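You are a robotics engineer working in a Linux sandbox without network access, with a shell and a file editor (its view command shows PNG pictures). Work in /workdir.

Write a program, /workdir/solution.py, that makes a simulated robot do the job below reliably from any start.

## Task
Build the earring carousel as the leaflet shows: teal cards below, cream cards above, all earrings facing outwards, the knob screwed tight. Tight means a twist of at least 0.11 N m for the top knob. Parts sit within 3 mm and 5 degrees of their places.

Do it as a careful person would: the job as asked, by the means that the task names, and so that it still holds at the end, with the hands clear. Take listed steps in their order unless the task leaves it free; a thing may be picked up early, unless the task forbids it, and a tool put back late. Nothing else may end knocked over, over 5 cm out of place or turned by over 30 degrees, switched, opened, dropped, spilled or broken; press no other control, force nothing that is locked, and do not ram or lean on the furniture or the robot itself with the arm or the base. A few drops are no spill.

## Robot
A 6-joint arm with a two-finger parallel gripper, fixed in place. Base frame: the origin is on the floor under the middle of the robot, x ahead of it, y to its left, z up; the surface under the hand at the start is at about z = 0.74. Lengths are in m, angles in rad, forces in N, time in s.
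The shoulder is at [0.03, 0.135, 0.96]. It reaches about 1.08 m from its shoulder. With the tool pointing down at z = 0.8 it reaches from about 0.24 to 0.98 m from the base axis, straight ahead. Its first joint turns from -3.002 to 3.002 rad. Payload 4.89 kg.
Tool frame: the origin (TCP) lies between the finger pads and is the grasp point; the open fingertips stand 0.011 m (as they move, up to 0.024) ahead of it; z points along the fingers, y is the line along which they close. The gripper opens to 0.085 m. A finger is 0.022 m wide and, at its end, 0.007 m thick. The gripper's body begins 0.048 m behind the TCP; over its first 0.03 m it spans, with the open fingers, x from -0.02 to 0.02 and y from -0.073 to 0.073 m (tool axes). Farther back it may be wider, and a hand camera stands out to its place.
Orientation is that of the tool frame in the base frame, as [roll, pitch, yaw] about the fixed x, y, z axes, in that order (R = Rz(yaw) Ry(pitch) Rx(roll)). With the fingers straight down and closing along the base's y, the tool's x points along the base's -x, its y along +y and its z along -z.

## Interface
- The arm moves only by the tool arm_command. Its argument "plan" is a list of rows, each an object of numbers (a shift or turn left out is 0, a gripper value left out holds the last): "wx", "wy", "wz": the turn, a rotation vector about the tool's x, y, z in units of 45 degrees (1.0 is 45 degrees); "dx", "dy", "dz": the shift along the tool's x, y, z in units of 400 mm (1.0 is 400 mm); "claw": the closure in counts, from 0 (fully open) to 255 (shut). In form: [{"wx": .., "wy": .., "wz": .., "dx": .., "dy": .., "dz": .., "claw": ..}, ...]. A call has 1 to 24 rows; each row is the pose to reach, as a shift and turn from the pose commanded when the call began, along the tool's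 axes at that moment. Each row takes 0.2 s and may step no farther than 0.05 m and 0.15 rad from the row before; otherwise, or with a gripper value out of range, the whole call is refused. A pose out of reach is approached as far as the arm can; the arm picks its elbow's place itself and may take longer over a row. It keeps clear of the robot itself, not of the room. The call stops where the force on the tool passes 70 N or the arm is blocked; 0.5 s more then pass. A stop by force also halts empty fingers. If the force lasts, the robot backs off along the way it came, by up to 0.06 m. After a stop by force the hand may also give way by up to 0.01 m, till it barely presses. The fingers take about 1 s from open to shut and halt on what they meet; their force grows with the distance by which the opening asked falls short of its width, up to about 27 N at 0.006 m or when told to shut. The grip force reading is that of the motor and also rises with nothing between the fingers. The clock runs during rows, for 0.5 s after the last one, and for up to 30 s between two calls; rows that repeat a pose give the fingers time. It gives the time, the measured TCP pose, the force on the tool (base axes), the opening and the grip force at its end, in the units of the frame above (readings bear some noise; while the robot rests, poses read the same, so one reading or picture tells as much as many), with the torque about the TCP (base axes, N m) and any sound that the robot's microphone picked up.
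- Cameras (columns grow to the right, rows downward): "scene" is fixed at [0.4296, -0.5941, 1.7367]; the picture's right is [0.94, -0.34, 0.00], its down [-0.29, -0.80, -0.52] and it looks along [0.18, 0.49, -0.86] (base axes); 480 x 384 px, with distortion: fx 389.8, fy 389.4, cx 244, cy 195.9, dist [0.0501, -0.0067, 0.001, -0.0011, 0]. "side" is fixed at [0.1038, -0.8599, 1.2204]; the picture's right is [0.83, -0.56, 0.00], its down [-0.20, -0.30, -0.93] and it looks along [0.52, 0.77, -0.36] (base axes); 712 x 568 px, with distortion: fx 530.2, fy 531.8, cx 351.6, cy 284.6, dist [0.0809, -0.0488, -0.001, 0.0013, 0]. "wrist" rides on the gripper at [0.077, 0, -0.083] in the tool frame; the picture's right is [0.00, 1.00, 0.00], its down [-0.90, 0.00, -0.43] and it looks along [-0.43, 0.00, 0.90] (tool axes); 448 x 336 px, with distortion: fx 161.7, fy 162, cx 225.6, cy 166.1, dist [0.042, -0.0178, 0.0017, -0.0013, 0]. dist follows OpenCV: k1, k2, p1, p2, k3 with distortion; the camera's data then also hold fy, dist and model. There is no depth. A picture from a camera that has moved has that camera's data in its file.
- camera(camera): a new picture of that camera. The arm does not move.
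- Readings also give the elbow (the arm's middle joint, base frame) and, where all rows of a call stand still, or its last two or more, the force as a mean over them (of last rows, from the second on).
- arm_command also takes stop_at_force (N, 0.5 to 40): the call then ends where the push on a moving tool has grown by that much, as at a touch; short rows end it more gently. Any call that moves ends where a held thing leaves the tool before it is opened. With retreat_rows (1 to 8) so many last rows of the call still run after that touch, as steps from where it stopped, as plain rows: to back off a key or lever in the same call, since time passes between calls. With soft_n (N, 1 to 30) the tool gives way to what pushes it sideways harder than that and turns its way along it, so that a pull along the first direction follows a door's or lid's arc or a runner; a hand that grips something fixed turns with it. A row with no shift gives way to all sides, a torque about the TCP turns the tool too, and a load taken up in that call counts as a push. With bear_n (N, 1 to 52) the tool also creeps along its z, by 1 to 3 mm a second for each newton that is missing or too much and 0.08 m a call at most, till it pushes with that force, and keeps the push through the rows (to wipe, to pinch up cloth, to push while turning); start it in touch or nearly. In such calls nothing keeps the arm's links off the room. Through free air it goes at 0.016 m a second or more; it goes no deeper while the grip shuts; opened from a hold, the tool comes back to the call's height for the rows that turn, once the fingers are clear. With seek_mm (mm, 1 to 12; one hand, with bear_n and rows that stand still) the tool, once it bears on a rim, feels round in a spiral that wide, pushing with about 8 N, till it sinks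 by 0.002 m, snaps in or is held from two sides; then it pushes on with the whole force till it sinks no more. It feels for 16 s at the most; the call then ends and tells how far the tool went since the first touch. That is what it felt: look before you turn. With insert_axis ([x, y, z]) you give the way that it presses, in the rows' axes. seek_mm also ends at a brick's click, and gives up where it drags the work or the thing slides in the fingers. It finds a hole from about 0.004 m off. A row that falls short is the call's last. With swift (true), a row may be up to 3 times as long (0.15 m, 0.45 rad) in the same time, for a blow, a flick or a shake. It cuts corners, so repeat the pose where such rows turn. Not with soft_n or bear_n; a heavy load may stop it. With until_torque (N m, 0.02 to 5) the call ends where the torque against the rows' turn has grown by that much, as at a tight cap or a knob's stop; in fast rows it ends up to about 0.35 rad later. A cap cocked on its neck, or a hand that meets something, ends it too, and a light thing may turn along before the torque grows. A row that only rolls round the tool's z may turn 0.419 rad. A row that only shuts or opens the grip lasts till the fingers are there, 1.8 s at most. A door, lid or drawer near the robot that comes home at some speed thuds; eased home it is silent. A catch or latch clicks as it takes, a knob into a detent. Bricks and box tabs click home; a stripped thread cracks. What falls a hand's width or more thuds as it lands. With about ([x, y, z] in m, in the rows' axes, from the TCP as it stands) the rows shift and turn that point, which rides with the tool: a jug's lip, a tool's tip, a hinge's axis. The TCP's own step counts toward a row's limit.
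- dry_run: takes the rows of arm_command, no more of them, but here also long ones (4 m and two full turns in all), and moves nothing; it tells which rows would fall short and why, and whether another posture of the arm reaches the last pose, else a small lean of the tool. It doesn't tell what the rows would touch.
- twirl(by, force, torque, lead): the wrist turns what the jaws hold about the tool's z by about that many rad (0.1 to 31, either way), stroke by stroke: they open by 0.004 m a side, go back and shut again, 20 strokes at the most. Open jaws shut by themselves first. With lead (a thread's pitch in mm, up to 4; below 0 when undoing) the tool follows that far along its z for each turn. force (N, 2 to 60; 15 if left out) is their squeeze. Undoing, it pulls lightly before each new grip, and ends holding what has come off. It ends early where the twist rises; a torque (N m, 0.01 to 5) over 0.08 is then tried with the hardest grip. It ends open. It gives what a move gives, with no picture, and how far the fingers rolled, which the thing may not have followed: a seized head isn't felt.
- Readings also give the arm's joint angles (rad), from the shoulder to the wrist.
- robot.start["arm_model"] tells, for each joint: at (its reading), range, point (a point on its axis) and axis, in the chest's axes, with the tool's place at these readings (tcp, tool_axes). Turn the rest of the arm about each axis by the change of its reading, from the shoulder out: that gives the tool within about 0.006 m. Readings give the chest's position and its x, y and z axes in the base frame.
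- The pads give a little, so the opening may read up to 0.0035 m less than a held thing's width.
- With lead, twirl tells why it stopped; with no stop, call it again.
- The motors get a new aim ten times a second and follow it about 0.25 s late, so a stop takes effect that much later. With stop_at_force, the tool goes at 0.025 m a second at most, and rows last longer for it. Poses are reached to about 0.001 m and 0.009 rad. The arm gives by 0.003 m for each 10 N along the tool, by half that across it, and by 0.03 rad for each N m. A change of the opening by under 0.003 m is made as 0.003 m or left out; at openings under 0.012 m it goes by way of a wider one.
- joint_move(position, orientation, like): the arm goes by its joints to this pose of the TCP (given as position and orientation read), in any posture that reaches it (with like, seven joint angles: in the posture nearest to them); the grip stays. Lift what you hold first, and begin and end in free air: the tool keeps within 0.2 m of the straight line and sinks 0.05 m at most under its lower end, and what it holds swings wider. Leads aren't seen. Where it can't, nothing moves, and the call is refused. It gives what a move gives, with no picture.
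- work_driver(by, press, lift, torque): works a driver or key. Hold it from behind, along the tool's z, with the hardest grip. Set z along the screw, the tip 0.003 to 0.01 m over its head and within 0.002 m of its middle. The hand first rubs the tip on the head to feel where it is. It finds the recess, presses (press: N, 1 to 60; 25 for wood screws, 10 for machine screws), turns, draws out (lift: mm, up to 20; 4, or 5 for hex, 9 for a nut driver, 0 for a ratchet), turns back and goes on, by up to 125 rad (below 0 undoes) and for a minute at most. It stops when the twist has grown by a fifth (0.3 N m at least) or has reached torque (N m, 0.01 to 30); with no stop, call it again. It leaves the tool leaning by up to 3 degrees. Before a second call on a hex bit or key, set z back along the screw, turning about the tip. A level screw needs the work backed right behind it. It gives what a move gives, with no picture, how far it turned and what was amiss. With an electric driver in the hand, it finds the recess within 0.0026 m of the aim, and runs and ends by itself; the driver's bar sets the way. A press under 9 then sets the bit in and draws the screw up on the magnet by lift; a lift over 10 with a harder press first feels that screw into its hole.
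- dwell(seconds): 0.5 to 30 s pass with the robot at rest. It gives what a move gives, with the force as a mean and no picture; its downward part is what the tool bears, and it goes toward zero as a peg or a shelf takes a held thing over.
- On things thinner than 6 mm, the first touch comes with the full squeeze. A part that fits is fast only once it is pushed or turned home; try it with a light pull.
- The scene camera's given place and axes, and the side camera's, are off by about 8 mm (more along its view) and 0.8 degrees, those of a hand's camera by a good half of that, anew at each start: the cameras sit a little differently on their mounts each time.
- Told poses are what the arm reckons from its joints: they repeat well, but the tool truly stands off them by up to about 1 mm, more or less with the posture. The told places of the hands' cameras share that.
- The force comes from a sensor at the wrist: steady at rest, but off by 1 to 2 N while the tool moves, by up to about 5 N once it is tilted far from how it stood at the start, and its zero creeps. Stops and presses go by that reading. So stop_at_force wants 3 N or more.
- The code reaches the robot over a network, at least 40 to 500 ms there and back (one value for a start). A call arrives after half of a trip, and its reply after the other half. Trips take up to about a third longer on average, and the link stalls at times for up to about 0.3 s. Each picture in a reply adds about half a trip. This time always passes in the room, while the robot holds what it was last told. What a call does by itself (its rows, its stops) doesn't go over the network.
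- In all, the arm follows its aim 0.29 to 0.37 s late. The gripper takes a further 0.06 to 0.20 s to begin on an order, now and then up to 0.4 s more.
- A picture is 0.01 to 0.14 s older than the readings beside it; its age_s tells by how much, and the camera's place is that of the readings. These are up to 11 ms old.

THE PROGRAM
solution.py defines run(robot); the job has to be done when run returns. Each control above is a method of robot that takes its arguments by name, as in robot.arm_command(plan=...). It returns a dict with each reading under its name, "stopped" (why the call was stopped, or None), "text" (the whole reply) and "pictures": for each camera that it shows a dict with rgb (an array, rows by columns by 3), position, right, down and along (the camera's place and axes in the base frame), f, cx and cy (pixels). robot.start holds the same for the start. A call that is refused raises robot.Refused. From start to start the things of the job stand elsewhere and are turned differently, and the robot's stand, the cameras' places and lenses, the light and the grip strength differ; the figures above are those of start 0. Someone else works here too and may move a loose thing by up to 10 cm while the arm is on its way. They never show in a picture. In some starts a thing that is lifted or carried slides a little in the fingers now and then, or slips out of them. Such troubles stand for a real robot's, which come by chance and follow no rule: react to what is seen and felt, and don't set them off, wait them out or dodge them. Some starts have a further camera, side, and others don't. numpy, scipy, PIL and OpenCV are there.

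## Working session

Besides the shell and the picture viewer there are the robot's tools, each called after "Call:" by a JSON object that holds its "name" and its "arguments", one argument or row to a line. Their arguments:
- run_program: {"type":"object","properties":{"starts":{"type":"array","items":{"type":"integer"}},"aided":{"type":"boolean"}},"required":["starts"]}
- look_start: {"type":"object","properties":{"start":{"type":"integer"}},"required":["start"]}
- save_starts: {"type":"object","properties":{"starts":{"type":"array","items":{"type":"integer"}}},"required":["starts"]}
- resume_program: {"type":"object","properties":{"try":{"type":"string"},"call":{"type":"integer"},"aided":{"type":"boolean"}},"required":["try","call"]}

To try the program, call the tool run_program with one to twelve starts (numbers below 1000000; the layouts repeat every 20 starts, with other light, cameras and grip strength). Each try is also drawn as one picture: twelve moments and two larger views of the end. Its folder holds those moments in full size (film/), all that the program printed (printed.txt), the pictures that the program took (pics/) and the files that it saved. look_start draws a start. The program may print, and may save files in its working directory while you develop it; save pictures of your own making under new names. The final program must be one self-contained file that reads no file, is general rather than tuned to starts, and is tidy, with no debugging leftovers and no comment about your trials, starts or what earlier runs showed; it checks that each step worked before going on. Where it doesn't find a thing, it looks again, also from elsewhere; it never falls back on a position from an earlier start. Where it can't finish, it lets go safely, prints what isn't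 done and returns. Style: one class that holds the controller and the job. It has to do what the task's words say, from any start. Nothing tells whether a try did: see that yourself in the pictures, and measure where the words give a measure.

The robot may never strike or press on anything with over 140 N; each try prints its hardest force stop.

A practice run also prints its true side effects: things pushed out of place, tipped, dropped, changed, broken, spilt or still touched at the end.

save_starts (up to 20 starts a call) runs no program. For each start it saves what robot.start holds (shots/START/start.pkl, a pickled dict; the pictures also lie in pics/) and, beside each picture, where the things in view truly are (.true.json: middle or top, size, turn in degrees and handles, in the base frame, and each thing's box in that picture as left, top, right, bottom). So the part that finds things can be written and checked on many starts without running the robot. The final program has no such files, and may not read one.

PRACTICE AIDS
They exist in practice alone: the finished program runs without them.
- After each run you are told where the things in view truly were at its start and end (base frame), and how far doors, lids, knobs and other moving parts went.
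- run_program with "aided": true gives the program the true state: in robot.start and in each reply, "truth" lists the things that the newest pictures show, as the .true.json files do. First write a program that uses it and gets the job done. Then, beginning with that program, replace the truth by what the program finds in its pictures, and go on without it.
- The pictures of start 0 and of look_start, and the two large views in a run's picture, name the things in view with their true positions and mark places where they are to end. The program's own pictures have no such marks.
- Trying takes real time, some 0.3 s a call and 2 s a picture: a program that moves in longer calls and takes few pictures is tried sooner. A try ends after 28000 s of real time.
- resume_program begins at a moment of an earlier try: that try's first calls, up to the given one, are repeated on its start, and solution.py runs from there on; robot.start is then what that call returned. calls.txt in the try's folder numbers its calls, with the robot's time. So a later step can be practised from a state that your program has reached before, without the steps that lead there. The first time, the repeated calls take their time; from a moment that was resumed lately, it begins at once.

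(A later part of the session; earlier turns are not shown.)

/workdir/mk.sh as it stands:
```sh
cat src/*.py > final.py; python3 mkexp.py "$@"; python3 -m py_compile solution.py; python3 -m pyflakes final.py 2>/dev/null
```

```bash
cd /workdir && sed -n '420,560p' src/e_job.py; cat dev_wrap.py; cat mkexp.py
```

```text
            if confirmed > 0.4 * expected + 4 and np.linalg.norm(off[:3]) < 3 * MM and np.linalg.norm(off[3:]) < 5 * DEG:
                return views[-1]
        thing.lost, thing.done = True, False
        raise RuntimeError(f"the {thing.name} is not seen in its place")

    def stack(self, name):
        """Threads a part onto the rod and lowers it all the way. The tiers' pockets are set parallel."""
        self.find_lost()
        thing, foot = self.named(name), self.named("foot")
        yaws = YAWS
        if name == "small tier":
            yaws = heading(self.named("large tier").pose) - heading(foot.pose) + QUARTER * np.arange(4)
        seats = [shift(z=SEAT_HEIGHT[name]) @ turn(z=yaw) for yaw in yaws]
        off = min((step_between(foot.pose @ seat, thing.pose) for seat in seats), key=lambda step: abs(step[5]))
        if thing.base is foot and abs(off[2]) < 2 * MM and (name != "small tier" or abs(off[5]) < 2 * DEG):
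            thing.pose = foot.pose @ shift(z=SEAT_HEIGHT[name]) @ turn(z=heading(thing.pose) - heading(foot.pose))
        else:
            seat = self.fetch(thing, foot, seats, lambda tilt: 0.5 * abs(tilt - 5 * DEG))
            goal = self.enter(foot, seat, foot.model.height - SEAT_HEIGHT[name], STUD_LENGTH + 4 * MM, ROUND_OFFSETS, 8)
            for _ in range(3):
                self.glide(self.holding_at(goal, -1 * MM), 10 * MM, stop_at_force=10)
                if self.held_height(goal) < 2.5 * MM:
                    break
            self.let_go(foot.pose @ seat, foot)
        self.check_seated(thing)

    def screw_knob(self):
        """Sets the knob on the stud and turns it tight."""
        def straight(tilt):
            return np.inf if tilt else 0.0

        self.find_lost()
        knob, foot = self.named("knob"), self.named("foot")
        seats = [shift(z=SEAT_HEIGHT["knob"]) @ turn(z=yaw) for yaw in YAWS]
        if knob.base is foot:
            self.grasp(knob, self.choose_grip(knob, [knob.pose], straight)[1])
        else:
            self.enter(foot, self.fetch(knob, foot, seats, straight), foot.model.height - SEAT_HEIGHT["knob"], 4 * MM,
                       ROUND_OFFSETS, 4)
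        self.held, knob.pose, knob.base = None, foot.pose @ seats[0], foot
        stops = 0
        for _ in range(8):
            self.reading = self.robot.twirl(by=25, force=15, torque=TIGHT, lead=1.0)
            self.aim, self.opening = self.tool(), self.reading["width"]
            stops += "torque asked" in (self.reading["stopped"] or "")
            if stops == 2:
                break
        else:
            knob.lost = True
            raise RuntimeError("the knob does not get tight")
        self.rise(HOVER)
        self.check_seated(knob)

    def read_card(self, card):
        """Looks at the front of a card in a slot. Returns whether it stands on its feet rather than on its head."""
        sides = []
        for card.pose in card.pose, card.pose @ turn(z=np.pi):
            face = self.face(card, self.check_seated(card))
            sides.append((pattern(face), card.pose, face))
            if pattern(face) > PRINTED:
                break
        _, card.pose, face = max(sides, key=lambda side: side[0])
        if correlation(face[::-1, ::-1], card.face) > max(correlation(face, card.face) + 0.1, 0.3):
            return False
        card.face = face if card.base.name == "rack" else card.face
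        return True

    def hang_card(self, colour, tier_name):
        """Moves one card of a colour into a free pocket of a tier, earrings outwards."""
        def hanging():
            return card.base is tier and card.pose[:2, 0] @ (card.pose - tier.pose)[:2, 3] > 0

        self.find_lost()
        tier = self.named(tier_name)
        cards = [thing for thing in self.things if thing.name == f"{colour} card" and not thing.done]
        if not cards:
            raise RuntimeError(f"no {colour} card is left")
        card = max(cards, key=lambda card: (card.base is None or card.base.name != "rack", np.hypot(*card.pose[:2, 3])))
        for _ in range(4):
            if card.base and not self.read_card(card):
                self.pick(card, self.choose_grip(card, [card.pose], abs, 30 * MM)[1])
                self.lay_flat()
            elif hanging():
                card.done = True
                return
            self.slot_in(tier, self.fetch(card, tier, self.free_seats(tier, card), lambda tilt: abs(tilt - 30 * DEG) / 2))
        raise RuntimeError(f"the {colour} card does not hang right")

    def review(self, colour, tier_name):
        """Looks over a tier's cards once more, and hangs again any that has come out."""
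        for card in self.things:
            if card.name == f"{colour} card":
                if card.done:
                    self.check_seated(card)
                else:
                    self.hang_card(colour, tier_name)

    def build(self):
        teal, cream = ("teal", "large tier"), ("cream", "small tier")
        steps = [("finding the parts", self.survey),
                 ("the ring", partial(self.stack, "ring")),
                 ("the large tier", partial(self.stack, "large tier")),
                 *[(f"teal card {k + 1}", partial(self.hang_card, *teal)) for k in range(4)],
                 ("the spacer", partial(self.stack, "spacer")),
                 ("the check of the teal cards", partial(self.review, *teal)),
                 ("the small tier", partial(self.stack, "small tier")),
                 ("the knob", self.screw_knob),
                 *[(f"cream card {k + 1}", partial(self.hang_card, *cream)) for k in range(4)],
                 ("the check of the cream cards", partial(self.review, *cream))]
        while steps and self.persist(*steps[0]):
            steps.pop(0)
        self.persist("clearing the hand", self.recover)
        print("Not done: " + ", ".join(name for name, _ in steps) if steps else "The carousel is built.")

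    def persist(self, name, step):
        """Tries a step until it has worked, recovering from each setback. Returns whether it has."""
        for attempt in range(ATTEMPTS):
            try:
                if attempt:
                    self.recover()
                step()
                return True
            except (RuntimeError, self.robot.Refused) as trouble:
                print(f"Setback at {name}: {trouble}.")
        return False


def run(robot):
    CarouselBuilder(robot).build()


# ---- development wrapper
import pickle, time, traceback, builtins
TN={'foot':'carousel foot','ring':'bearing ring','spacer':'spacer tube','knob':'top knob','rack':'card rack','teal card':'earring card','cream card':'earring card','other card':'earring card'}
np.set_printoptions(precision=1,suppress=True,linewidth=200)
class Dev(CarouselBuilder):
    def __init__(s,robot):
        s.st=None; s.skip=0; s.rng=np.random.default_rng(int(abs(robot.start['position'][0])*1e4)+EXP.get('seed',0)); s.cut=None; s.dropped={}
        if EXP.get('states'):
            s.st=st=min(EXP['states'],key=lambda e:np.linalg.norm(np.subtract(e['at'],robot.start['position'])))
            super().__init__(SimpleNamespace(start={**st['start'],**{k:v for k,v in robot.start.items() if k not in('pictures','arm_model','chest position')}}))
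            s.things=[make(n,p,b) for n,p,b in st['things']]
            for k,t in enumerate(s.things):
                t.base=None if t.base is None else s.things[t.base]; t.face=np.full((24,32,3),np.nan)
                t.done=bool(t.base) and 'tier' in t.base.name
                if "extra" in st: t.lost,t.done,t.face=st["extra"][k]; t.face=None if t.face is None else t.face.reshape(24,32,3)
            s.held=None if st['held'] is None else s.things[st['held']]; s.in_hand=st['in_hand']; s.mount=st['mount']; s.table=st['table']
            if st['resume']: s.aim=st['aim']; s.opening=st['opening']
            s.maps=st['maps']; _,s.clutter_gap,s.clutter_top=s.maps; s.edge=st["edge"]; s.edge_length=1.297; s.skip=st['skip']
            v=pinhole(st['start']['pictures']['wrist']); v.usable=v.valid; s.last_view=v
        else: super().__init__(robot)
        s.views=[]; s.f=open('log.txt','w'); s.truth=robot.start.get('truth',[]); s.calls=[]; s.states=[]
        class P:
            Refused=robot.Refused; start=robot.start
            def __getattr__(p,n):
                def call(**k):
                    if s.n>EXP.get('limit',700): raise SystemExit('call limit')
                    if n=='arm_command' and s.cut is not None:
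                        cut,s.cut=s.cut,None; plan=k['plan']; j=int(cut*len(plan)); plan=(plan+plan[-1:]*2)[:min(j+3,24)]
                        plan=[dict(r,claw=round(255*(1-(s.held.model.width+0.012)/0.085))) if i>=j else r for i,r in enumerate(plan)]
                        s.log('   INJECT',s.held.name,'row',j,'of',len(k['plan'])); robot.arm_command(plan=plan); s.n+=1
                        r=dict(robot.arm_command(plan=[dict(claw=255)]*3)); r['stopped']='stopped in row 0: the held thing left the tool'
                    else: r=getattr(robot,n)(**k)
                    s.truth=r.get('truth',s.truth)
                    if n=='camera': s.pic={a:b for a,b in r['pictures'][k['camera']].items()}
                    else:
                        s.calls.append((n,{a:b for a,b in k.items() if a!='plan'},{a:b for a,b in r.items() if a not in('text','pictures','arm_model')}))
                        if n=='arm_command' and 'out of reach' in r['text']: s.log('   SHORT',r['text'].split('out of reach')[1][:160],r['joint angles'])
                        if n=='arm_command' and (r['stopped'] or r.get('sound')): s.log('   STOP',list(k.values())[1:],str(r['stopped'])[11:52],r['position'],r['ft_force'],r['width'],r.get('sound',''))
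                        if n not in('arm_command','twirl','dry_run'): s.log('  ',n,{a:b for a,b in k.items() if a!='plan'},{a:(b[:60] if a=='stopped' and b and n=='arm_command' else b) for a,b in r.items() if a not in('text','pictures','arm_model','truth','chest axes','chest position','elbow','joint angles','clock','orientation',"joints allow a turn about the tool's z of")})
                    s.n+=1
                    if n=='twirl': s.log('   TEXT',r['stopped'],r['fingers rolled'],r.get('sound',''),[(a['name'][:5],a['centre'],a['yaw'],a.get('tilt')) for a in s.truth if a['name'] in('top knob','small tier','large tier','carousel foot')])
                    if n not in('camera','dry_run') and 'truth' in r: s.watch(r)
                    return r
                return call
        s.n=0; s.was=None; s.robot=P()
    def log(s,*a): builtins.print(f"[{s.n} {s.reading['clock']:.0f}s]",*a,file=s.f,flush=True)
    def err(s,t,pose=None):
        pose=t.pose if pose is None else pose
        c=apply(pose,[0,0,t.model.height/2]); m=[a for a in s.truth if a['name']==TN.get(t.name,t.name)]
        if not m: return ''
        a=min(m,key=lambda a:np.linalg.norm(np.array(a['centre'])-c))
        return f"err {(c-a['centre'])*1e3} yaw {wrap(heading(pose)-a['yaw']*DEG,QUARTER)/DEG if 'tier' in t.name or 'card' in t.name else 0:.1f} tilt {a.get('tilt')}"
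    def watch(s,r):
        T=shift(*r['position'])@turn(*Rotation.from_euler('xyz',r['orientation']).as_rotvec())
        if not hasattr(s,'seen'): s.seen=[]
        for a in s.truth:
            c=np.array(a['centre']); m=[b for b in s.seen if b['name']==a['name']]; b=min(m,key=lambda b:np.linalg.norm(c-b['centre'])) if m else None
            d=np.linalg.norm(c-b['centre']) if b else 9
            if d>0.03: s.seen.append(dict(a)); continue
            turned=abs(wrap((a['yaw']-b['yaw'])*DEG))/DEG if a.get('tilt',0)<30 else 0
            if d>0.0028 or abs(a.get('tilt',0)-b.get('tilt',0))>5 or turned>2.5:
                if np.linalg.norm(c-T[:3,3])>0.075 and not any(not t.base and np.linalg.norm(middle(t)-c)<0.05 and 'card' in t.name for t in s.things): s.log('   MOVED',a['name'],b['centre'],b['yaw'],b.get('tilt'),'->',a['centre'],a['yaw'],a.get('tilt'),'tool',r['position'])
                b.update(a)
        if s.held:
            t=s.held; m=[a for a in s.truth if a['name']==TN.get(t.name,t.name)]
            if m:
                c=apply(T@s.in_hand,[0,0,t.model.height/2]); a=min(m,key=lambda a:np.linalg.norm(np.array(a['centre'])-c))
                d=np.r_[apply(inverse(T),a['centre'])*1e3,a.get('tilt',0)]
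                if s.was is None: s.was=d; s.t0=r['clock']
                elif np.abs(d-s.was)[:3].max()>1.6 or abs(d-s.was)[3]>2.5:
                    s.log('   SLIDE',t.name,'world',T[:3,:3]@(d-s.was)[:3],'tilt',s.was[3],'->',d[3],'at',a['centre'],'after',round(r['clock']-s.t0,1),'w',r['width']); s.was=d
        else: s.was=None
    def state(s): return dict(things=[(t.name,t.pose,next((k for k,o in enumerate(s.things) if o is t.base),None)) for t in s.things],held=next((k for k,o in enumerate(s.things) if o is s.held),None),in_hand=s.in_hand,mount=s.mount,table=s.table,gains=s.gains,extra=[(t.lost,t.done,t.face) for t in s.things],step=getattr(s,'step',0),edge=s.edge,aim=s.aim,opening=s.opening,n=s.n)
    def snap(s):
        v=super().snap(); v.k=len(s.views); L=[t.name for t in s.things if t.lost]; L and L!=getattr(s,'L0',0) and s.log('  LOST',L,'v',v.k); s.L0=L; s.views.append(dict(pic=s.pic,tool=v.tool,width=s.reading['width'],truth=s.truth,tag=traceback.extract_stack()[-2].name,**s.state())); return v
    def fit(s,group,views,spread,reaches,pivot=None):
        r=super().fit(group,views,spread,reaches,pivot); s.lastfit=r; s.pivot=group[0].pose if pivot is None else pivot; return r
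    def fitstr(s): return f"{s.lastfit[1]:.0f}/{s.lastfit[2]:.0f} move {step_between(s.pivot,s.lastfit[0]@s.pivot)*[1e3,1e3,1e3,57.3,57.3,57.3]}"
    def measure(s,thing,views,*a,**k):
        r=super().measure(thing,views,*a,**k); s.log('  measure',thing.name,'v',[v.k for v in views],r,s.fitstr(),s.err(thing)); return r
    def check_hold(s,view):
        h=s.in_hand; b=s.fit([s.held],[view],np.zeros(6),(2,))[1]; r=super().check_hold(view); s.log('  hold','CHANGED' if not np.allclose(h,s.in_hand) else 'kept',b,s.held.name,'v',view.k,s.fitstr(),s.err(s.held)); return r
    def rise(s,*a,**k):
        if s.held and s.was is None: s.watch(s.reading)
        return super().rise(*a,**k)
    def check_seated(s,thing):
        r=super().check_seated(thing); s.log('  seated',thing.name,s.fitstr(),s.err(thing)); return r
    def spot(s,thing,views):
        r=super().spot(thing,views); s.log('  spot',thing.name,round(r[0],2),s.err(thing,r[1])); return r
    def calibrate(s,views):
        r=super().calibrate(views); s.log('  calib',round(r,2),step_between(CAMERA_MOUNT,s.mount)*1e3,round(s.table,4)); return r
    def survey(s):
        super().survey(); s.log('found',[t.name[0] for t in s.things if 'card' in t.name]); s.log('edge',s.edge[:2,3]*1e3,heading(s.edge)/DEG,s.edge_length); s.maps=(np.zeros(MAP_SIZE,bool),s.clutter_gap.astype(np.float32),s.clutter_top.astype(np.float32))
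        for t in s.things[:8]: s.log('   ',t.name,s.err(t))
    def pick(s,thing,grip):
        P=thing.pose@grip; s.log('PICK',thing.name,'tilt',round(np.degrees(np.arcsin(-P[2,0]))),'gyaw',round(np.degrees(heading(grip@DOWN)),1),'roll',round(s.links(P).roll,1),'span',round(s.links(P).span,2),'gaps',s.gaps(P,thing.model.width+SPARE,s.obstacles(thing))*1e3)
        r=super().pick(thing,grip); s.log('  picked w',s.reading['width'],s.err(thing,s.tool()@s.in_hand)); return r
    def enter(s,carrier,seat,*a,**k):
        goal=carrier.pose@seat; P=s.holding_at(goal); s.log('  ENTER roll',round(s.links(P).roll,1),'gaps',s.gaps(P,s.opening_for(s.held,True),s.obstacles(s.held))*1e3,'held',s.err(s.held,s.tool()@s.in_hand))
        r=super().enter(carrier,seat,*a,**k); s.log('  entered',step_between(carrier.pose@seat,r)[:2]*1e3,'h',round(s.held_height(r)*1e3,1),'F',s.reading['ft_force']); return r
    def persist(s,name,step):
        s.step=getattr(s,'step',-1)+1
        if s.step<s.skip or s.step>=s.skip+EXP.get('steps',99) or s.step not in EXP.get('only',range(99)): return True
        s.log('STEP',s.step,name); r=super().persist(name,step)
        if not r and EXP.get('go on') and s.step:
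            for t in s.things:
                if t.lost or 'card' in t.name and not t.base: t.lost=False; t.done=True
            return True
        return r
    def hover_over(s,carrier,seat,height):
        p=EXP.get('drops',{}).get('card' if 'card' in s.held.name else s.held.name,0)
        if not s.dropped.get(s.step) and s.rng.random()<p: s.cut=s.rng.uniform(*EXP.get('when',(0,1)))
        s.dropped[s.step]=True
        return super().hover_over(carrier,seat,height)
    def pstr(s,t): return f"at {(middle(t)-[0,0,s.table])*1e3} lean {leaning(t.pose)/DEG:.0f} x_up {t.pose[2,0]:.2f} top {np.arctan2(*t.pose[1::-1,2])/DEG:.0f} base {t.base and t.base.name} {s.err(t)}"
    def search(s,thing,views):
        t=time.process_time(); r=super().search(thing,views); s.log('  search',thing.name,[v.k for v in views],round(r,2),s.pstr(thing),'cpu',round(time.process_time()-t,1)); return r
    def locate(s,thing):
        super().locate(thing); s.log('  LOCATED',thing.name,s.pstr(thing))
    def read_card(s,card):
        r=super().read_card(card); s.log('  read',r,'pattern',round(pattern(card.face),2)); return r
    def drag(s,card,poses,holds):
        r=super().drag(card,poses,holds); s.log('  DRAG',r,len(poses),s.pstr(card)); return r
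    def poke(s,card):
        b=s.pstr(card); r=super().poke(card); s.log('  POKE',r,r and (round(heading(s.poked[-1])/DEG),(s.poked[-1][:3,3]-[0,0,s.table])*1e3),'from',b[:60]); return r
    def rehearse(s,path):
        try: super().rehearse(path)
        except RuntimeError: s.log('  REHEARSE',path[-1][:3,3]*1e3,path[-1][:3,2],s.calls[-1][2].get('would fall short')); pickle.dump(path,open('path%d.pkl'%s.n,'wb')); raise
    def let_go(s,pose,base):
        s.log('  let go at',round(s.held_height(pose)*1e3,1),'F',s.reading['ft_force']); super().let_go(pose,base)
def run(robot):
    B=Dev(robot); t=time.time()
    globals()['print']=lambda *a:(B.log('PRINT',*a),builtins.print(*a))
    try: exec(EXP.get('code','B.build()'),{**globals(),'B':B})
    except BaseException: B.log(traceback.format_exc()); builtins.print(traceback.format_exc()[-300:])
    B.log('real',round(time.time()-t),'cpu',round(time.process_time()),'pics',len(B.views))
    P=[v.pop('pic') for v in B.views]
    for k in range(0,len(P),60): pickle.dump(P[k:k+60],open('pic%d.pkl'%(k//60),'wb'))
    pickle.dump(dict(views=B.views,calls=B.calls,maps=getattr(B,'maps',None),end=B.state()),open('log.pkl','wb'))
# usage: mk.sh "dict(drops={'card':1},steps=2)" run:view:skip[:s]   (":s" = from scratch, not resumed)
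import sys,pickle,zlib,base64,numpy as np
exp=eval(sys.argv[1]) if len(sys.argv)>1 else {}
states=[]
for a in sys.argv[2:]:
    p=a.split(':'); L=pickle.load(open(f'runs/{p[0]}/log.pkl','rb')); V=L['views']
    n=int(p[0].split('start')[1])
    st0=pickle.load(open(f'shots/{n if n<20 else n%20}/start.pkl','rb'))
    scratch=len(p)>3
    k=int(p[1]) if p[1] else next(k for k,v in enumerate(V) if v['tag'] in('pick','grasp'))
    e={a:b for a,b in V[k].items() if a not in('pic','truth')}
    e['start']={'pictures':{'wrist':st0['pictures']['wrist']},'arm_model':st0['arm_model'],'chest position':st0['chest position']}
    e['maps']=tuple(m if m.dtype==bool else m.astype(np.float16).astype(np.float32) for m in L['maps']); e['resume']=not scratch
    e['at']=st0['position'] if scratch else e['tool'][:3,3]; e['skip']=int(p[2]) if p[2] else e['step']
    print(a,'view',k,'call',e['n'],'skip',e['skip']); states.append(e)
exp['states']=states
open('solution.py','w').write(open('final.py').read()+'\nimport pickle,zlib,base64\nEXP=pickle.loads(zlib.decompress(base64.b64decode(%r)))\n'%base64.b64encode(zlib.compress(pickle.dumps(exp)))+open('dev_wrap.py').read())
```

```bash
cd /workdir && cat src/d_see.py
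```

```text
    # -------------------------------------------------------------------------------------------- seeing

    def snap(self):
        """A picture from the hand's camera. Things in whose place it shows bare table are marked as lost."""
        view = pinhole(self.robot.camera(camera="wrist")["pictures"]["wrist"])
        view.tool = self.tool()
        view.hand = hand_shape(round(np.clip(self.reading["width"], 0, FULL_OPENING) / MM))
        view.usable = view.valid & ~ndimage.binary_dilation(cover(view, view.hand, inverse(self.mount)), iterations=10)
        view.rgb *= self.gains
        view.table = bare_table(view.rgb, view.usable)
        if self.held:
            self.held.pose = view.tool @ self.in_hand
        for thing in self.things:
            if thing.base is None and thing is not self.held and apart(view.tool, thing.pose, 3) < 0.4 and not thing.lost:
                pixels = self.surface(view, thing)
                # Glare on brass can look like the table.
                most = 0.7 if thing.model.solids[0].material == "brass" else 0.25
                thing.lost = len(pixels) > 30 and pick_pixels(view.table, pixels).mean() > most
        self.last_view = view
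        return view

    def camera(self, view):
        return view.tool @ self.mount

    def in_the_way(self, view, thing):
        """The hand and the other things that may overlap a thing in a view, with their poses in the camera's frame."""
        into = inverse(self.camera(view))

        def cone(other):
            centre = apply(into @ other.pose, other.model.centre)
            return unit(centre), np.arcsin(min(other.model.extent / np.linalg.norm(centre), 1))

        axis, spread = cone(thing)
        return [(view.hand, inverse(self.mount))] + [
            (other.model, into @ other.pose) for other in self.things
            if other is not thing and not other.lost
            and np.arccos(min(cone(other)[0] @ axis, 1)) < cone(other)[1] + spread]

    def fit(self, group, views, spread, reaches, pivot=None):
        """Finds the motion of a rigid group of things that suits the views best, without making it.

        spread gives the plausible shift and turn along the pivot's axes. Returns the motion, and the numbers of
        edge points that confirm it and that should have.
        """
        if pivot is None:
            pivot = group[0].pose if leaning(group[0].pose) < 10 * DEG else shift(*middle(group[0]))
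        free = np.flatnonzero(spread)

        def motion(values):
            return pivot @ nudge(np.eye(6)[:, free] @ values) @ inverse(pivot)

        def placer(into, pose):
            return lambda values: into @ motion(values) @ pose

        sights = [(view, thing.model, placer(inverse(self.camera(view)), thing.pose), self.in_the_way(view, thing))
                  for view in views for thing in group]
        values, confirmed, expected = align(sights, np.asarray(spread)[free], reaches)
        return motion(values), confirmed, expected

    def surface(self, view, thing):
        return visible_surface(view, thing.model, inverse(self.camera(view)) @ thing.pose, self.in_the_way(view, thing))

    def colours(self, thing, views):
        """The colours that the views show where a thing is thought to be."""
        pixels = [(view, self.surface(view, thing)) for view in views]
        return np.vstack([np.zeros((0, 3))] + [colours_at(view, p[None])[0] for view, p in pixels if len(p)])

    def showing(self, view, thing):
        """How many edge points of a thing a view shows."""
        pose = inverse(self.camera(view)) @ thing.pose
        return sum(len(edge[0]) for edge in visible_edges(view, thing.model, pose, self.in_the_way(view, thing)))

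    def riders(self, thing):
        """A thing and all that stands in or on it."""
        return [thing] + [rider for other in self.things if other.base is thing for rider in self.riders(other)]

    def bearer(self, thing):
        """What stands on the table under a thing; the thing itself if it is loose."""
        return self.bearer(thing.base) if thing.base else thing

    def stands(self, thing):
        """Whether a thing stands properly: a card in a slot, any other part upright on the rod or on the table."""
        on_table = "card" not in thing.name and leaning(thing.pose) < 3 * DEG and thing.pose[2, 3] < self.table + 3 * MM
        return on_table or thing.base is not None

    def displace(self, thing, motion):
        for rider in self.riders(thing):
            rider.pose = motion @ rider.pose

    def measure(self, thing, views, spread=LOOSE, least=0.55):
        """Corrects a thing's pose from views. Returns whether they show it about where it was thought to be."""
        group = [thing] + [rider for rider in self.riders(thing)[1:] if "card" not in rider.name]
        motion, confirmed, expected = self.fit(group, views, spread, (6, 3, 2, 2))
        if confirmed < least * expected + 6:
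            return False
        self.displace(thing, motion)
        return True

    def look_at(self, things, distance=0.22, shun=()):
        """Takes a picture from a clear pose that shows these things well, if it can from other sides than the views to shun."""
        focus = np.mean([apply(thing.pose, thing.model.solids[0].centre) for thing in things], axis=0)
        obstacles = self.obstacles(self.held)
        best = np.inf, None
        for scale, yaw, tilt in product((1, 1.3, 1.7, 2.4), np.arange(0, 360, 30) * DEG, np.array([-20, 0, 25]) * DEG):
            camera = hand_at([0, 0, 0], yaw, tilt) @ self.mount @ turn(x=10 * DEG)
            pose = hand_at(focus - scale * distance * camera[:3, 2] - camera[:3, 3], yaw, tilt)
            stale = any(unit(focus - self.camera(view)[:3, 3]) @ camera[:3, 2] > 0.9 for view in shun)
            cost = 100 * (stale + (scale > 2))
            if cost < best[0] + 50 and self.can_reach(pose) and self.gaps(pose, FULL_OPENING, obstacles, True).min() > 0.9 * ROOM:
                view = SimpleNamespace(**{**vars(self.last_view), "tool": pose, "hand": hand_shape(85)})
                fronts = [unit(self.camera(view)[:3, 3] - focus) @ thing.pose[:3, 0]
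                          for thing in things if "card" in thing.name and thing.base]
                worth = np.mean([np.log(self.showing(view, thing) + 1) for thing in things]) + min(fronts, default=0)
                best = min(best, (cost + self.detour(pose) - worth, pose), key=lambda option: option[0])
        if best[1] is None:
            raise RuntimeError(f"there is no clear view of the {things[0].name}")
        self.travel(best[1], None if self.held else FULL_OPENING)
        return self.snap()

    # -------------------------------------------------------------------------------------------- finding the things

    def map_table(self, views, height=0.0, masks=None):
        """For each cell at a height over the table: in how many views it lies before bare table, and in any at all."""
        bare, seen = np.zeros(MAP_SIZE), np.zeros(MAP_SIZE)
        for view, mask in zip(views, masks or [view.table for view in views]):
            camera = self.camera(view)
            near = np.linalg.norm(MAP_POINTS - camera[:2, 3], axis=-1) < 1.3 * (camera[2, 3] - self.table - height)
            bare += near & onto_map(view, camera, mask, self.table + height)
            seen += near & onto_map(view, camera, view.usable, self.table + height)
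        return bare, seen

    def sweep(self, offset=0.0):
        """Pictures from high above. Places that have turned out not to be over the table are left out."""
        stations = [hand_at([r * np.cos(b), r * np.sin(b), self.table + TALLEST + 0.07], b)
                    for r, step in ((0.46, 36), (0.8, 22)) for b in (np.arange(-4, 4) + offset) * step * DEG]
        stations = [self.within_reach(pose) for pose in stations if abs(heading(pose @ DOWN)) < 85 * DEG]
        views = []
        while stations:
            pose = stations.pop(np.argmin([self.detour(station) for station in stations]))
            bare, seen = self.map_table(views)
            below = np.linalg.norm(MAP_POINTS - pose[:2, 3], axis=-1) < 0.12
            if np.mean(((bare > 0) | (seen == 0))[below]) > 0.3:
                self.travel(pose, None if self.held else FULL_OPENING)
                views.append(self.snap())
        return views

    def spot(self, thing, views):
        """The likeliest place on the table for a thing, as (score, pose). A laden foot is known by its large tier."""
        poses = [(rider, rider.pose) for rider in self.riders(thing)]
        shown = next((rider for rider, _ in poses if rider.name == "large tier"), thing)
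        base = shown.model.solids[0]
        bare, seen = self.map_table(views, apply(inverse(thing.pose) @ shown.pose, base.centre)[2])
        taken = np.where(seen > 0, 1 - bare / np.maximum(seen, 1), 1) ** 2
        yaws = np.arange(0, np.pi, 4 * DEG) if thing.name == "rack" else [heading(thing.pose)]
        rest = [other for other in self.things if other.base is None and other is not thing and other is not self.held]

        def rate():
            near = sorted(views, key=lambda view: -len(self.surface(view, shown)) / apart(view.tool, shown.pose, 3))[:4]
            self.displace(thing, self.fit([shown], near, LOOSE * [1, 1, 0, 0, 0, len(yaws) > 1], (4,))[0])
            colour = likeness(self.colours(shown, near), base.material)
            if colour < 0.2:
                return 0.0, thing.pose
            if "tier" in shown.name:
                self.scan_yaw(shown, near[:2])
            motion, confirmed, expected = self.fit([shown], near, LOOSE, (3, 2, 2))
            return colour * confirmed / (expected + 10), motion @ thing.pose

        found = [(0.0, thing.pose)]
        for point, yaw in footprint_peaks(taken, shown.model, yaws, 6):
            self.displace(thing, shift(*point, self.table) @ turn(z=yaw) @ inverse(thing.pose))
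            if not any(overlap(thing, other) for other in rest):
                found.append(rate())
            for rider, pose in poses:
                rider.pose = pose
        return max(found, key=lambda entry: entry[0])

    def scan_yaw(self, tier, views):
        """Turns a tier's model to where its slots meet those in the views."""
        centre, trials = tier.pose, []
        for angle in np.arange(-45, 45, 6) * DEG:
            tier.pose = centre @ turn(z=angle)
            trials.append((sum(self.fit([tier], [view], LOOSE / 3, (2, 2))[1] for view in views), angle))
        tier.pose = centre
        self.displace(tier, centre @ turn(z=max(trials)[1]) @ inverse(centre))

    def discover(self, names, views, least):
        """Adds the named things to the known ones, the plainest first. Adds views until all are found."""
        wanted = [make(name, np.eye(4)) for name in names]
        offsets = [0.5, 0.25]
        while wanted:
            spots = [self.spot(thing, views) for thing in wanted]
            best = np.argmax([score for score, _ in spots])
            if spots[best][0] > least:
                wanted[best].pose = spots[best][1]
                self.things.append(wanted.pop(best))
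            elif offsets:
                views += self.sweep(offsets.pop(0))
            else:
                raise RuntimeError(f"the {wanted[0].name} is nowhere to be seen")

    def calibrate(self, views):
        """Finds the camera's true place on the hand, and the table's height, from many views of the known things."""
        def stand(k, values):
            x, y, yaw = values[7 + 3 * k:10 + 3 * k]
            return shift(x, y, values[6]) @ self.things[k].pose @ turn(z=yaw)

        def placer(view, k):
            return lambda values: inverse(self.camera(view) @ nudge(values[:6])) @ stand(k, values)

        sights = [(view, thing.model, placer(view, k), self.in_the_way(view, thing))
                  for view in views for k, thing in enumerate(self.things) if apart(view.tool, thing.pose) < 0.45]
        spread = [5 * MM] * 3 + [0.6 * DEG] * 3 + [1 * MM] + [10 * MM, 10 * MM, 5 * DEG] * len(self.things)
        values, confirmed, expected = align(sights, spread, (5, 3, 2, 2))
        for k, thing in enumerate(self.things):
            thing.pose = stand(k, values)
        self.mount = self.mount @ nudge(values[:6])
        self.table += values[6]
        return confirmed / (expected + 1)

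    def map_clutter(self, views):
        """Maps all else that stands on the table, as columns that reach as high as the views can't rule out."""
        bare, seen = self.map_table(views)
        regions = ndimage.label(bare > 0)[0]
        points = MAP_POINTS[regions == 1 + np.bincount(regions.ravel())[1:].argmax()]
        self.map_edge(points, views)
        known = np.zeros(MAP_SIZE, bool)
        for thing in self.things:
            known[cells_of(apply(thing.pose, thing.model.skin))] = True
        unknown = hull_of(np.vstack([points, 1.1 * points])) & (self.beyond_edge(MAP_POINTS) < 0) & (seen > 0) & (bare == 0)
        unknown = ndimage.binary_opening(unknown & (ndimage.distance_transform_edt(~known) > 5), iterations=2)
        standing, top = unknown, np.zeros(MAP_SIZE)
        for height in np.arange(0.02, TALLEST, 0.02):
            top[standing] = self.table + height
            standing = standing & (self.map_table(views, height)[0] == 0)
        self.clutter_top = ndimage.maximum_filter(top, 2 * int((ROOM + LINK_RADIUS / 2) / CELL) + 1)
        self.clutter_gap = -depth_within(unknown)

    def map_edge(self, points, views):
        """Finds the table's edge that faces the robot: its middle, with x pointing off the table, and its length."""
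        corners = cv2.boxPoints(cv2.minAreaRect(points.astype(np.float32))).astype(float)
        middles = (corners + np.roll(corners, 1, axis=0)) / 2
        outward = unit(middles - corners.mean(axis=0))
        side = np.argmin(outward @ corners.mean(axis=0))
        self.edge = shift(*middles[side], self.table) @ turn(z=np.arctan2(*outward[side, ::-1]))
        self.edge_length = np.linalg.norm(corners[side] - corners[side - 1])
        # Seen from beyond the edge, the table's side looks like more of its top.
        above = [view for view in views if self.beyond_edge(self.camera(view)[:3, 3]) < 0]
        self.edge = self.edge @ shift(self.beyond_edge(points[self.map_table(above)[0][cells_of(points)] > 0]).max())
        motion = self.fit([make("table edge", self.edge)], above, [6 * MM, 0, 0, 0, 0, 1 * DEG], (6, 3, 2))[0]
        self.edge = motion @ self.edge

    def read_rack(self, rack):
        """Adds the cards that stand in a rack, and tells their colours from a look at their faces."""
        if rack.pose[:2, 0] @ rack.pose[:2, 3] > 0:
            rack.pose = rack.pose @ turn(z=np.pi)
        cards = [make("teal card", rack.pose @ seat, rack) for seat in rack.model.seats]
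        self.things += cards
        views = []
        while cards and len(views) < 3:
            views.append(self.look_at(cards, 0.26, views))
            self.measure(rack, views)
            for card in cards:
                colours = self.colours(card, views)
                score, colour = max((likeness(colours, colour), colour) for colour in ("teal", "cream"))
                card.name = f"{colour} card" if score > 0.3 and len(colours) > 40 else "other card"
                card.model = SHAPES[card.name] if len(colours) > 40 else card.model
                card.face = self.face(card, views[-1])
            cards = [card for card in cards if len(self.colours(card, views)) <= 40]

    def survey(self):
        """Finds all the parts and whatever else is on the table, and calibrates the camera on the way."""
        self.things = []
        views = self.sweep()
        self.discover(["foot", "large tier", "small tier"], views, 0.15)
        self.calibrate(views)
        self.discover(["rack", "rack"], views, 0.5)
        self.map_clutter(views)
        close = []
        for _ in range(3):
            close.append(self.look_at([self.named("large tier")], 0.26, close))
        for tier in self.named("large tier"), self.named("small tier"):
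            self.scan_yaw(tier, sorted(views + close, key=lambda view: -self.showing(view, tier))[:2])
        if self.calibrate(views + close) < 0.7:
            raise RuntimeError("the pictures do not agree with each other")
        self.discover(["ring", "spacer", "knob"], views, 0.3)
        self.map_clutter(views)
        for rack in [thing for thing in self.things if thing.name == "rack"]:
            self.read_rack(rack)

    def named(self, name):
        return next(thing for thing in self.things if thing.name == name)

    def find_again(self, thing):
        """Finds a rack or the foot when it is not where it was: first nearby, then all over the table."""
        views, before = [], thing.pose
        for attempt in range(4):
            if attempt < 2:
                views += [self.look_at([thing], 0.36, views)]
            else:
                views += self.sweep(attempt / 4)
            score, pose = self.spot(thing, views)
            if score > 0.35:
                angle = wrap(heading(pose) - heading(before), np.pi) if thing.name == "rack" else 0.0
                self.displace(thing, shift(*(pose - before)[:3, 3]) @ before @ turn(z=angle) @ inverse(before))
                thing.lost = False
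                for tier in [rider for rider in self.riders(thing) if "tier" in rider.name]:
                    views.append(self.look_at([tier], 0.24))
                    self.scan_yaw(tier, views[-1:])
                self.measure(thing, views[-2:], least=0.4)
                return
        raise RuntimeError(f"the {thing.name} is nowhere to be seen")

    def weigh_pixels(self, view, thing):
        """Notes in a view how much each pixel speaks for or against a lost thing, and what may hide it there."""
        view.camera = self.camera(view)
        lines = sight_lines(view) @ view.camera[:3, :3].T

        def cells_at(height):
            return cells_of(view.camera[:3, 3] + lines * (height - view.camera[2, 3]) / np.minimum(lines[..., 2:], -1e-3))

        foreign = depth_within(self.table_top())[cells_at(self.table)] < 4 * MM
        for height in np.arange(self.table + 0.04, view.camera[2, 3], 0.04):
            foreign |= ((self.clutter_gap < 0) & (self.clutter_top > height))[cells_at(height)]
        rival = np.maximum(view.table, 0.85 * foreign)
        view.depth = np.full(view.valid.shape, np.inf)
        for other in self.things:
            if not other.lost and other is not self.held:
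                depth = depth_image(view, other.model, inverse(view.camera) @ other.pose)
                material = other.model.solids[0].material
                alike = resemblance(view.rgb, material) if material else 0.8
                rival = np.maximum(rival, alike * ndimage.binary_dilation(np.isfinite(depth), iterations=2))
                view.depth = np.minimum(view.depth, depth)
        view.evidence = (resemblance(view.rgb, thing.model.solids[0].material) - rival) * view.usable
        view.evidence[[0, -1]] = view.evidence[:, [0, -1]] = 0

    def free_seats(self, carrier, but=None):
        """The empty slots of a rack or tier."""
        cards = [rider for rider in self.riders(carrier)[1:] if rider is not but]
        return [seat for seat in carrier.model.seats if all(apart(card.pose, carrier.pose @ seat) > 20 * MM for card in cards)]

    def guesses(self, thing, views):
        """Poses that suit the views, as (pose, freedom, base): at rest on the table, in a slot, on the rod, anyhow."""
        model, random, foot = thing.model, np.random.default_rng(0), self.named("foot")
        eyes = np.vstack([np.tile(view.camera[:3, 3], (np.sum(view.evidence > 0.4), 1)) for view in views])
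        lines = np.vstack([sight_lines(view)[view.evidence > 0.4] @ view.camera[:3, :3].T for view in views])
        if len(lines) < 10:
            return

        def seeds(heights):
            chosen = random.integers(len(lines), size=len(heights))
            return eyes[chosen] + lines[chosen] * ((heights - eyes[chosen, 2]) / np.minimum(lines[chosen, 2], -0.1))[:, None]

        def breed(turns, centres, freedom):
            return best_silhouette(views, model, turns, centres, freedom, self.table), np.array(freedom)

        yaws = Rotation.from_rotvec(random.uniform(0, 2 * np.pi, (3000, 1)) * [0, 0, 1])
        for tip in [-QUARTER] if "card" in thing.name else [0] if "tier" in thing.name else [0, QUARTER]:
            height = apply(resting(model, turn(y=tip), [0, 0, self.table]), model.centre)[2]
            yield *breed(yaws * Rotation.from_rotvec([0, tip, 0]), seeds(np.full(3000, height)), [1, 1, 0, 0, 0, 1]), None
        if thing.name == "knob":
            # Its outline is much the same from all sides, so only its place is sought.
            yield *breed(yaws, seeds(self.table + 0.22 * random.random(3000)), [1, 1, 1, 0, 0, 0]), None
        else:
            yield *breed(Rotation.random(12000, 0), seeds(self.table + 0.22 * random.random(12000) ** 3), [1] * 6), None
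        if "card" in thing.name:
            for carrier in self.things:
                for seat in self.free_seats(carrier, thing) if hasattr(carrier.model, "seats") else []:
                    yield carrier.pose @ seat, np.zeros(6), carrier
        else:
            heights = random.uniform(SEAT_HEIGHT[thing.name], foot.model.height, (3000, 1)) * [0, 0, 1]
            yield *breed(yaws, foot.pose[:3, 3] + model.centre + heights, [0, 0, 1, 0, 0, 1]), foot

    def search(self, thing, views):
        """Moves a lost thing's model to where it explains the views best. Returns how well its edges are confirmed."""
        def worth(pose):
            turns, centres = Rotation.from_matrix(pose[None, :3, :3]), apply(pose, [thing.model.centre])
            return np.ravel(silhouette_worth(views, thing.model, turns, centres, self.table))

        best = 0.0, 0.0, thing.pose, None
        for pose, freedom, base in list(self.guesses(thing, views)):
            if worth(pose)[0] < max(0.2 * worth(pose)[1], 1e-4) or np.linalg.norm(pose[:3, 3] - self.shoulder) > 1.1:
                continue
            thing.pose = pose
            near = sorted(views, key=lambda view: -self.showing(view, thing))[:3]
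            if "tier" in thing.name:
                self.scan_yaw(thing, near[:2])
            spread = np.where(freedom, [3 * MM] * 3 + [5 * DEG] * 3, [0.5 * MM] * 2 + [0, 0, 0, 0.5 * DEG])
            motion, confirmed, expected = self.fit([thing], near, spread, (4, 3, 2, 2), shift(*middle(thing)))
            share = confirmed / (expected + 5)
            merit = worth(motion @ thing.pose)[0] * (0.3 + share) * (0.85 if freedom[:3].all() else 1)
            if merit > best[0]:
                best = merit, share, motion @ thing.pose, base
        thing.pose, thing.base = best[2:]
        return best[1]

    def locate(self, thing):
        """Finds a loose part, however it has come to lie: first near where it was, then all over the table."""
        before, views, share = thing.pose, [], 0.0
        below = resting(thing.model, np.eye(4), [*middle(thing)[:2], self.table])
        for attempt in range(12):
            if share < 0.2:
                share, thing.pose, thing.base = 0.0, below, None
            if attempt in (4, 8) and share < 0.4:
                new = self.sweep(attempt / 16)
            else:
                new = [self.look_at([thing], (0.19 if share else 0.27) + thing.model.radius, views[-2:])]
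            for view in new:
                self.weigh_pixels(view, thing)
            views += new
            aimed, share = middle(thing), self.search(thing, views)
            steady = attempt and len(new) == 1 and np.linalg.norm(middle(thing) - aimed) < 40 * MM
            if steady and share > 0.72 - 0.045 * attempt:
                thing.lost = False
                self.orient(thing, views[-2:], before)
                return
        thing.pose, thing.base = below, None
        raise RuntimeError(f"the {thing.name} is nowhere to be seen")

    def face(self, card, view):
        """The front of a card as a view shows it: log colours against its ground colour, nan where it is not seen."""
        pose = inverse(self.camera(view)) @ card.pose
        eye = inverse(pose)[:3, 3]
        points = np.array(list(product([1], np.arange(-23, 24, 2), np.arange(3, 66, 2)))) * MM
        pixels = project(view, apply(pose, points))
        seen = pick_pixels(view.valid, pixels) & unhidden(points, eye, pose, self.in_the_way(view, card), 2 * MM)
        if seen.sum() < 100 or unit(eye - card.model.centre)[0] < 0.25:
            return np.full((24, 32, 3), np.nan)
        colours = np.log(np.maximum(colours_at(view, pixels[None])[0], 0) + 10)
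        return np.where(seen[:, None], colours - np.median(colours[seen], axis=0), np.nan).reshape(24, 32, 3)

    def orient(self, thing, views, before):
        """Settles which end of a part is its top and which side of a card its front, where the outline can't tell."""
        if "tier" in thing.name:
            return
        poses, merits = [thing.pose @ half for half in turned_over(thing.model)], []
        for thing.pose in poses:
            if "card" in thing.name:
                faces = [face for face in (self.face(thing, view) for view in views) if np.isfinite(face).any()]
                merit = max((correlation(face, thing.face) - 0.35 for face in faces), default=0.0)
                merits.append(merit - 0.02 * np.linalg.norm(step_between(before, thing.pose)[3:]))
            else:
                merits.append(0.01 * thing.pose[2, 2] + (thing.name == "knob") * self.hole_shows(thing, views))
        thing.pose = poses[np.argmax(merits)]

    def hole_shows(self, knob, views):
        """Above zero if the views show the knob's hole where it should be, or no hole on its top."""
        total = 0.0
        for view, (height, sign) in product(views, [(0.0, -1), (knob.model.height, 1)]):
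            pose = inverse(self.camera(view)) @ knob.pose @ shift(z=height)
            if sign * unit(inverse(pose)[:3, 3])[2] > 0.25:
                rings = [cylinder(radius, 0, 0) for radius in (1, 8)]
                inner, outer = (np.median(colours_at(view, project(view, apply(pose, ring))[None])) for ring in rings)
                total += sign * (inner / outer - 0.75)
        return total

    def find_lost(self):
        for thing in sorted(self.things, key=lambda thing: -thing.model.extent):
            if thing.lost:
                self.find_again(thing) if thing.name in ("foot", "rack") else self.locate(thing)
```

```bash
cd /workdir && nproc && (time (for g in "0 1 2 3 4" "5 6 7 8 9" "10 11 12 13 14" "15 16 17 18 19"; do (python3 plan.py $g > /tmp/plan_$(echo $g | cut -d' ' -f1).txt 2>&1 &) ; done; sleep 1)); cat plan.py
```

```text
2
exec(open('off.py').read())
class Plan(CarouselBuilder):
    quiet=False
    def __init__(s,lay):
        super().__init__(Fake(lay)); d=pickle.load(open(f'lay/{lay}.pkl','rb')); s.lay=lay
        _,s.clutter_gap,s.clutter_top=d['maps']; setstate(s,d['state'])
        v=pinhole(s.robot.start['pictures']['wrist']); v.usable=v.valid; s.last_view=v; s.reading=dict(s.reading); s.rows=0; s.notes=[]
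        for t in s.things: t.face=np.full((24,32,3),np.nan); t.lost=False
        s.robot.Refused=KeyError; s.robot.twirl=lambda **k:dict(s.reading,stopped='torque asked')
    def tool(s): return s.aim if hasattr(s,'aim') else super().tool()
    def drive(s,poses,openings=None,retrace=True,**o):
        for p in poses:
            if s.links(p) is None: s.notes.append('unreach %s'%(p[:3,3].round(2)));break
        if s.held and len(poses)>5:
            h=max(p[2,3] for p in poses)-max(poses[0][2,3],poses[-1][2,3]); j=max(apart(a,b,3) for a,b in zip(poses,poses[1:]))
            if h>0.05 or j>0.05: s.notes.append('^%.0f/%.0f'%(h*1e3,j*1e3))
        s.aim=poses[-1]; s.rows+=len(poses)
        if openings and openings[-1] is not None: s.opening=openings[-1]
        return True
    def rehearse(s,path): pass
    def gripping(s,t): return True
    def snap(s):
        if s.held: s.held.pose=s.aim@s.in_hand
        return SimpleNamespace(**{**vars(s.last_view),'tool':s.aim,'hand':hand_shape(85)})
    def measure(s,*a,**k): return True
    def check_hold(s,v): pass
    def check_seated(s,t): return s.look_at([t],0.2+0.8*t.model.radius)
    def read_card(s,c): s.check_seated(c); return True
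    def find_lost(s):
        for t in s.things: t.lost=False
    def survey(s): pass
    def pick(s,t,g):
        P=t.pose@g; s.notes.append(f"{t.name[:2]}{leaning(P@DOWN)/DEG:.0f}"); super().pick(t,g)
    def move_part(s,t,l):
        r=super().move_part(t,l); s.notes.append(f'MOVE{int(r)}'); return r
    def move_card(s,t,l):
        r=super().move_card(t,l); s.notes.append(f'MOVEC{int(r)}'); return r
    def poke(s,t):
        r=super().poke(t); s.notes.append(f'POKE{int(r)}'); return r
    def persist(s,name,step):
        try: step()
        except RuntimeError as e: s.notes.append(f'FAIL {name}: {e}'); s.held=None
        return True
if __name__=='__main__' and len(sys.argv)>1 and sys.argv[0]=='plan.py':
  for lay in map(int,sys.argv[1:]):
    t0=time.time(); B=Plan(lay)
    import io,contextlib
    with contextlib.redirect_stdout(io.StringIO()): B.build()
    print(lay,'rows',B.rows,'t',round(time.time()-t0),' '.join(B.notes),flush=True)
real	0m1.023s
user	0m0.005s
sys	0m0.003s
```

```bash
cd /workdir && sleep 420; cat /tmp/plan_*.txt | cut -c1-220; cat mc.py; cat ls.sh
```

```text
0 rows 1523 t 60 ri48 la40 te40 ^79/34 te40 ^72/34 te40 ^67/33 te40 sp40 sm0 kn0 cr30 cr30 cr30 cr15
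1 rows 1460 t 60 ri40 la40 te40 te40 te40 te40 ^74/33 sp40 sm0 kn0 MOVEC0 cr15 cr30 cr30 cr30
2 rows 1467 t 55 ri48 la48 te40 ^79/34 te40 ^57/32 te40 te40 sp40 sm0 kn0 MOVEC0 cr30 cr30 cr30 cr30
3 rows 1445 t 64 ri48 la48 te40 te40 ^53/22 te40 te40 sp40 sm0 kn0 cr30 cr30 cr30 cr30 ^60/34
4 rows 1543 t 59 ri40 la48 te40 te40 ^71/34 te40 te40 sp40 sm0 kn15 MOVE1 kn0 cr30 cr30 cr30 cr30
10 rows 1479 t 56 ri40 la48 te40 te40 te40 te40 ^77/32 sp40 sm0 kn0 cr30 cr30 cr30 cr30
11 rows 1556 t 63 ri40 la40 te40 te40 te40 te40 ^70/34 sp40 sm0 kn0 cr30 cr15 cr30 cr30
12 rows 1495 t 55 ri48 la48 te40 te40 te40 te30 ^50/32 sp40 sm0 kn0 cr30 cr30 cr30 cr40
13 rows 1471 t 58 ri48 la48 MOVEC0 te30 ^58/33 MOVEC0 te48 te40 te40 sp40 sm0 kn0 cr30 cr30 cr30 cr30
14 rows 1535 t 63 ri48 la40 te30 te30 te40 te40 sp40 sm0 kn48 MOVE1 kn0 cr30 cr30 cr30 cr30
15 rows 1494 t 57 ri48 la48 te40 te40 te40 te40 sp40 sm0 kn0 cr30 cr30 cr40 cr30
16 rows 1451 t 58 ri48 la48 te40 te40 te30 te40 ^71/33 sp40 sm0 kn0 cr40 cr30 cr30 cr30
17 rows 1481 t 55 ri48 la48 te40 te40 te40 ^69/34 te40 sp40 sm0 kn0 cr30 cr30 cr30 cr30
18 rows 1503 t 61 ri48 la48 MOVEC0 te30 te40 ^72/33 MOVEC0 te40 ^71/33 te40 sp40 sm0 kn0 MOVEC0 cr15 cr30 cr30 cr30
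19 rows 1481 t 62 ri40 la40 te40 te30 ^58/33 te40 te40 sp40 sm0 kn0 cr30 cr15 cr30 cr30
5 rows 1507 t 58 ri40 la48 te40 te40 te40 ^67/33 te40 sp40 sm0 kn0 cr30 cr30 cr30 cr30
6 rows 1439 t 60 ri40 ^136/34 la40 te30 te40 ^51/24 te40 ^51/33 te40 sp40 sm0 kn0 cr30 cr30 ^67/34 cr30 cr30
7 rows 1507 t 55 ri48 la48 te40 te40 te40 te40 ^72/34 sp40 sm0 kn30 MOVE1 kn0 cr30 cr30 cr30 cr30
8 rows 1545 t 58 ri48 la48 te40 te0 MOVEC1 te40 te40 te40 ^52/31 sp40 sm0 kn0 cr30 cr30 cr30 cr30
9 rows 1514 t 62 ri40 la48 te40 te40 ^60/34 te40 ^51/63 te40 sp40 sm0 kn15 MOVE1 kn0 cr30 cr30 cr30 cr30
exec(open('plan.py').read().split("if __name__")[0])
class MC(Plan):
    def look_at(s,things,distance=0.22,shun=()): return s.snap()
    def drag(s,card,m,sp):
        a=middle(card); r=super().drag(card,m,sp); s.notes.append(f'D{np.linalg.norm(middle(card)-a)*1e3:.0f}' if r else 'D-'); return r
    def poke(s,t):
        a=middle(t); r=CarouselBuilder.poke(s,t); s.notes.append(f'P{(middle(t)-a)[:2]*1e3}' if r else 'P-'); return r
    def move_card(s,t,l):
        r=CarouselBuilder.move_card(s,t,l); r and s.notes.append('MOVEC'); return r
def staged(lay,colour,rng,cls=MC):
    B=cls(lay); foot=B.named('foot')
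    for n in ['ring','large tier']+(['spacer','small tier','knob'] if colour=='cream' else []):
        t=B.named(n); t.pose=foot.pose@shift(z=SEAT_HEIGHT[n])@turn(z=0.3); t.base=foot
    if colour=='cream':
        T=B.named('large tier')
        for c,seat in zip([t for t in B.things if t.name=='teal card'],T.model.seats): c.pose=T.pose@seat; c.base=T; c.done=True
    cards=sorted([t for t in B.things if t.name==colour+' card'],key=lambda c:-np.hypot(*c.pose[:2,3]))
    k=rng.integers(4) if rng.random()<.5 else 0; T=B.named('large tier' if colour=='teal' else 'small tier')
    for c,seat in zip(cards[:k],T.model.seats): c.pose=T.pose@seat; c.base=T; c.done=True
    B.aim=B.within_reach(hand_at([*cards[k].pose[:2,3],1.05],0))
    return B,cards[k],T
def flat(B,card,rng,sig=0.045):
    room=B.room(card); p0=card.pose[:2,3].copy()
    for _ in range(999):
        p=p0+rng.normal(0,sig,2); pose=resting(card.model,turn(z=rng.uniform(0,7))@turn(y=QUARTER*rng.choice([-1,1])),[*p,B.table])
        if room[cells_of(apply(pose,card.model.skin))].min()>2*MM: card.pose=pose; card.base=None; return
if __name__=='__main__' and sys.argv[0]=='mc.py':
  for seed in eval(sys.argv[1]):
    rng=np.random.default_rng(seed); lay=seed%20; colour=['teal','cream'][seed//20%2]
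    B,card,T=staged(lay,colour,rng); p0=middle(card); flat(B,card,rng); p=middle(card); t0=time.time()
    try: B.fetch(card,T,B.free_seats(T,card),lambda t:abs(t-30*DEG)/2); ok='ok'
    except RuntimeError as e: ok='FAIL'
    print(seed,ok,colour,'r %.2f'%np.linalg.norm(p[:2]-B.shoulder[:2]),(p[:2]*1e3).round(),((p-p0)[:2]*1e3).round(),'t',round(time.time()-t0),' '.join(B.notes)[:170],flush=True)
# usage: ls.sh run  - story of a run
sed 's/  */ /g' runs/$1/log.txt | grep -E "${2:-STEP|INJECT|PRINT|LOCATED|PICK|let go|DRAG|POKE|LOST|Error|real}" | cut -c1-${3:-135}
```

```bash
cd /workdir && python3 - <<'E'
exec(open('ed.py').read())
E
cat ed.py; (timeout 1500 python3 mc.py "range(0,40)" > /tmp/mc1.txt 2>&1 &); sh mk.sh "dict(only=[0,11,12],drops={'card':1.0},when=(0.15,0.6),limit=330,seed=2)"
```

```text
import glob
def rep(a,b,count=1):
    hits=[f for f in sorted(glob.glob('src/*.py')) if a in open(f).read()]
    assert len(hits)==1 and (count==0 or open(hits[0]).read().count(a)==count),(hits,a[:80])
    s=open(hits[0]).read(); open(hits[0],'w').write(s.replace(a,b))
def fn(name,new,indent='    '):
    """replace a whole def"""
    import re,textwrap
    if isinstance(indent,int): indent=' '*indent
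    new=textwrap.indent(textwrap.dedent(new),indent)
    for f in sorted(glob.glob('src/*.py')):
        s=open(f).read()
        m=re.search(r'^%sdef %s\(.*?(?=^\n(?:\n|%s(?:def |# ---|@))|\Z)'%(indent,name,indent),s,re.S|re.M)
        if m:
            open(f,'w').write(s[:m.start()]+new.lstrip('\n')+s[m.end():]); return
    raise KeyError(name)
```

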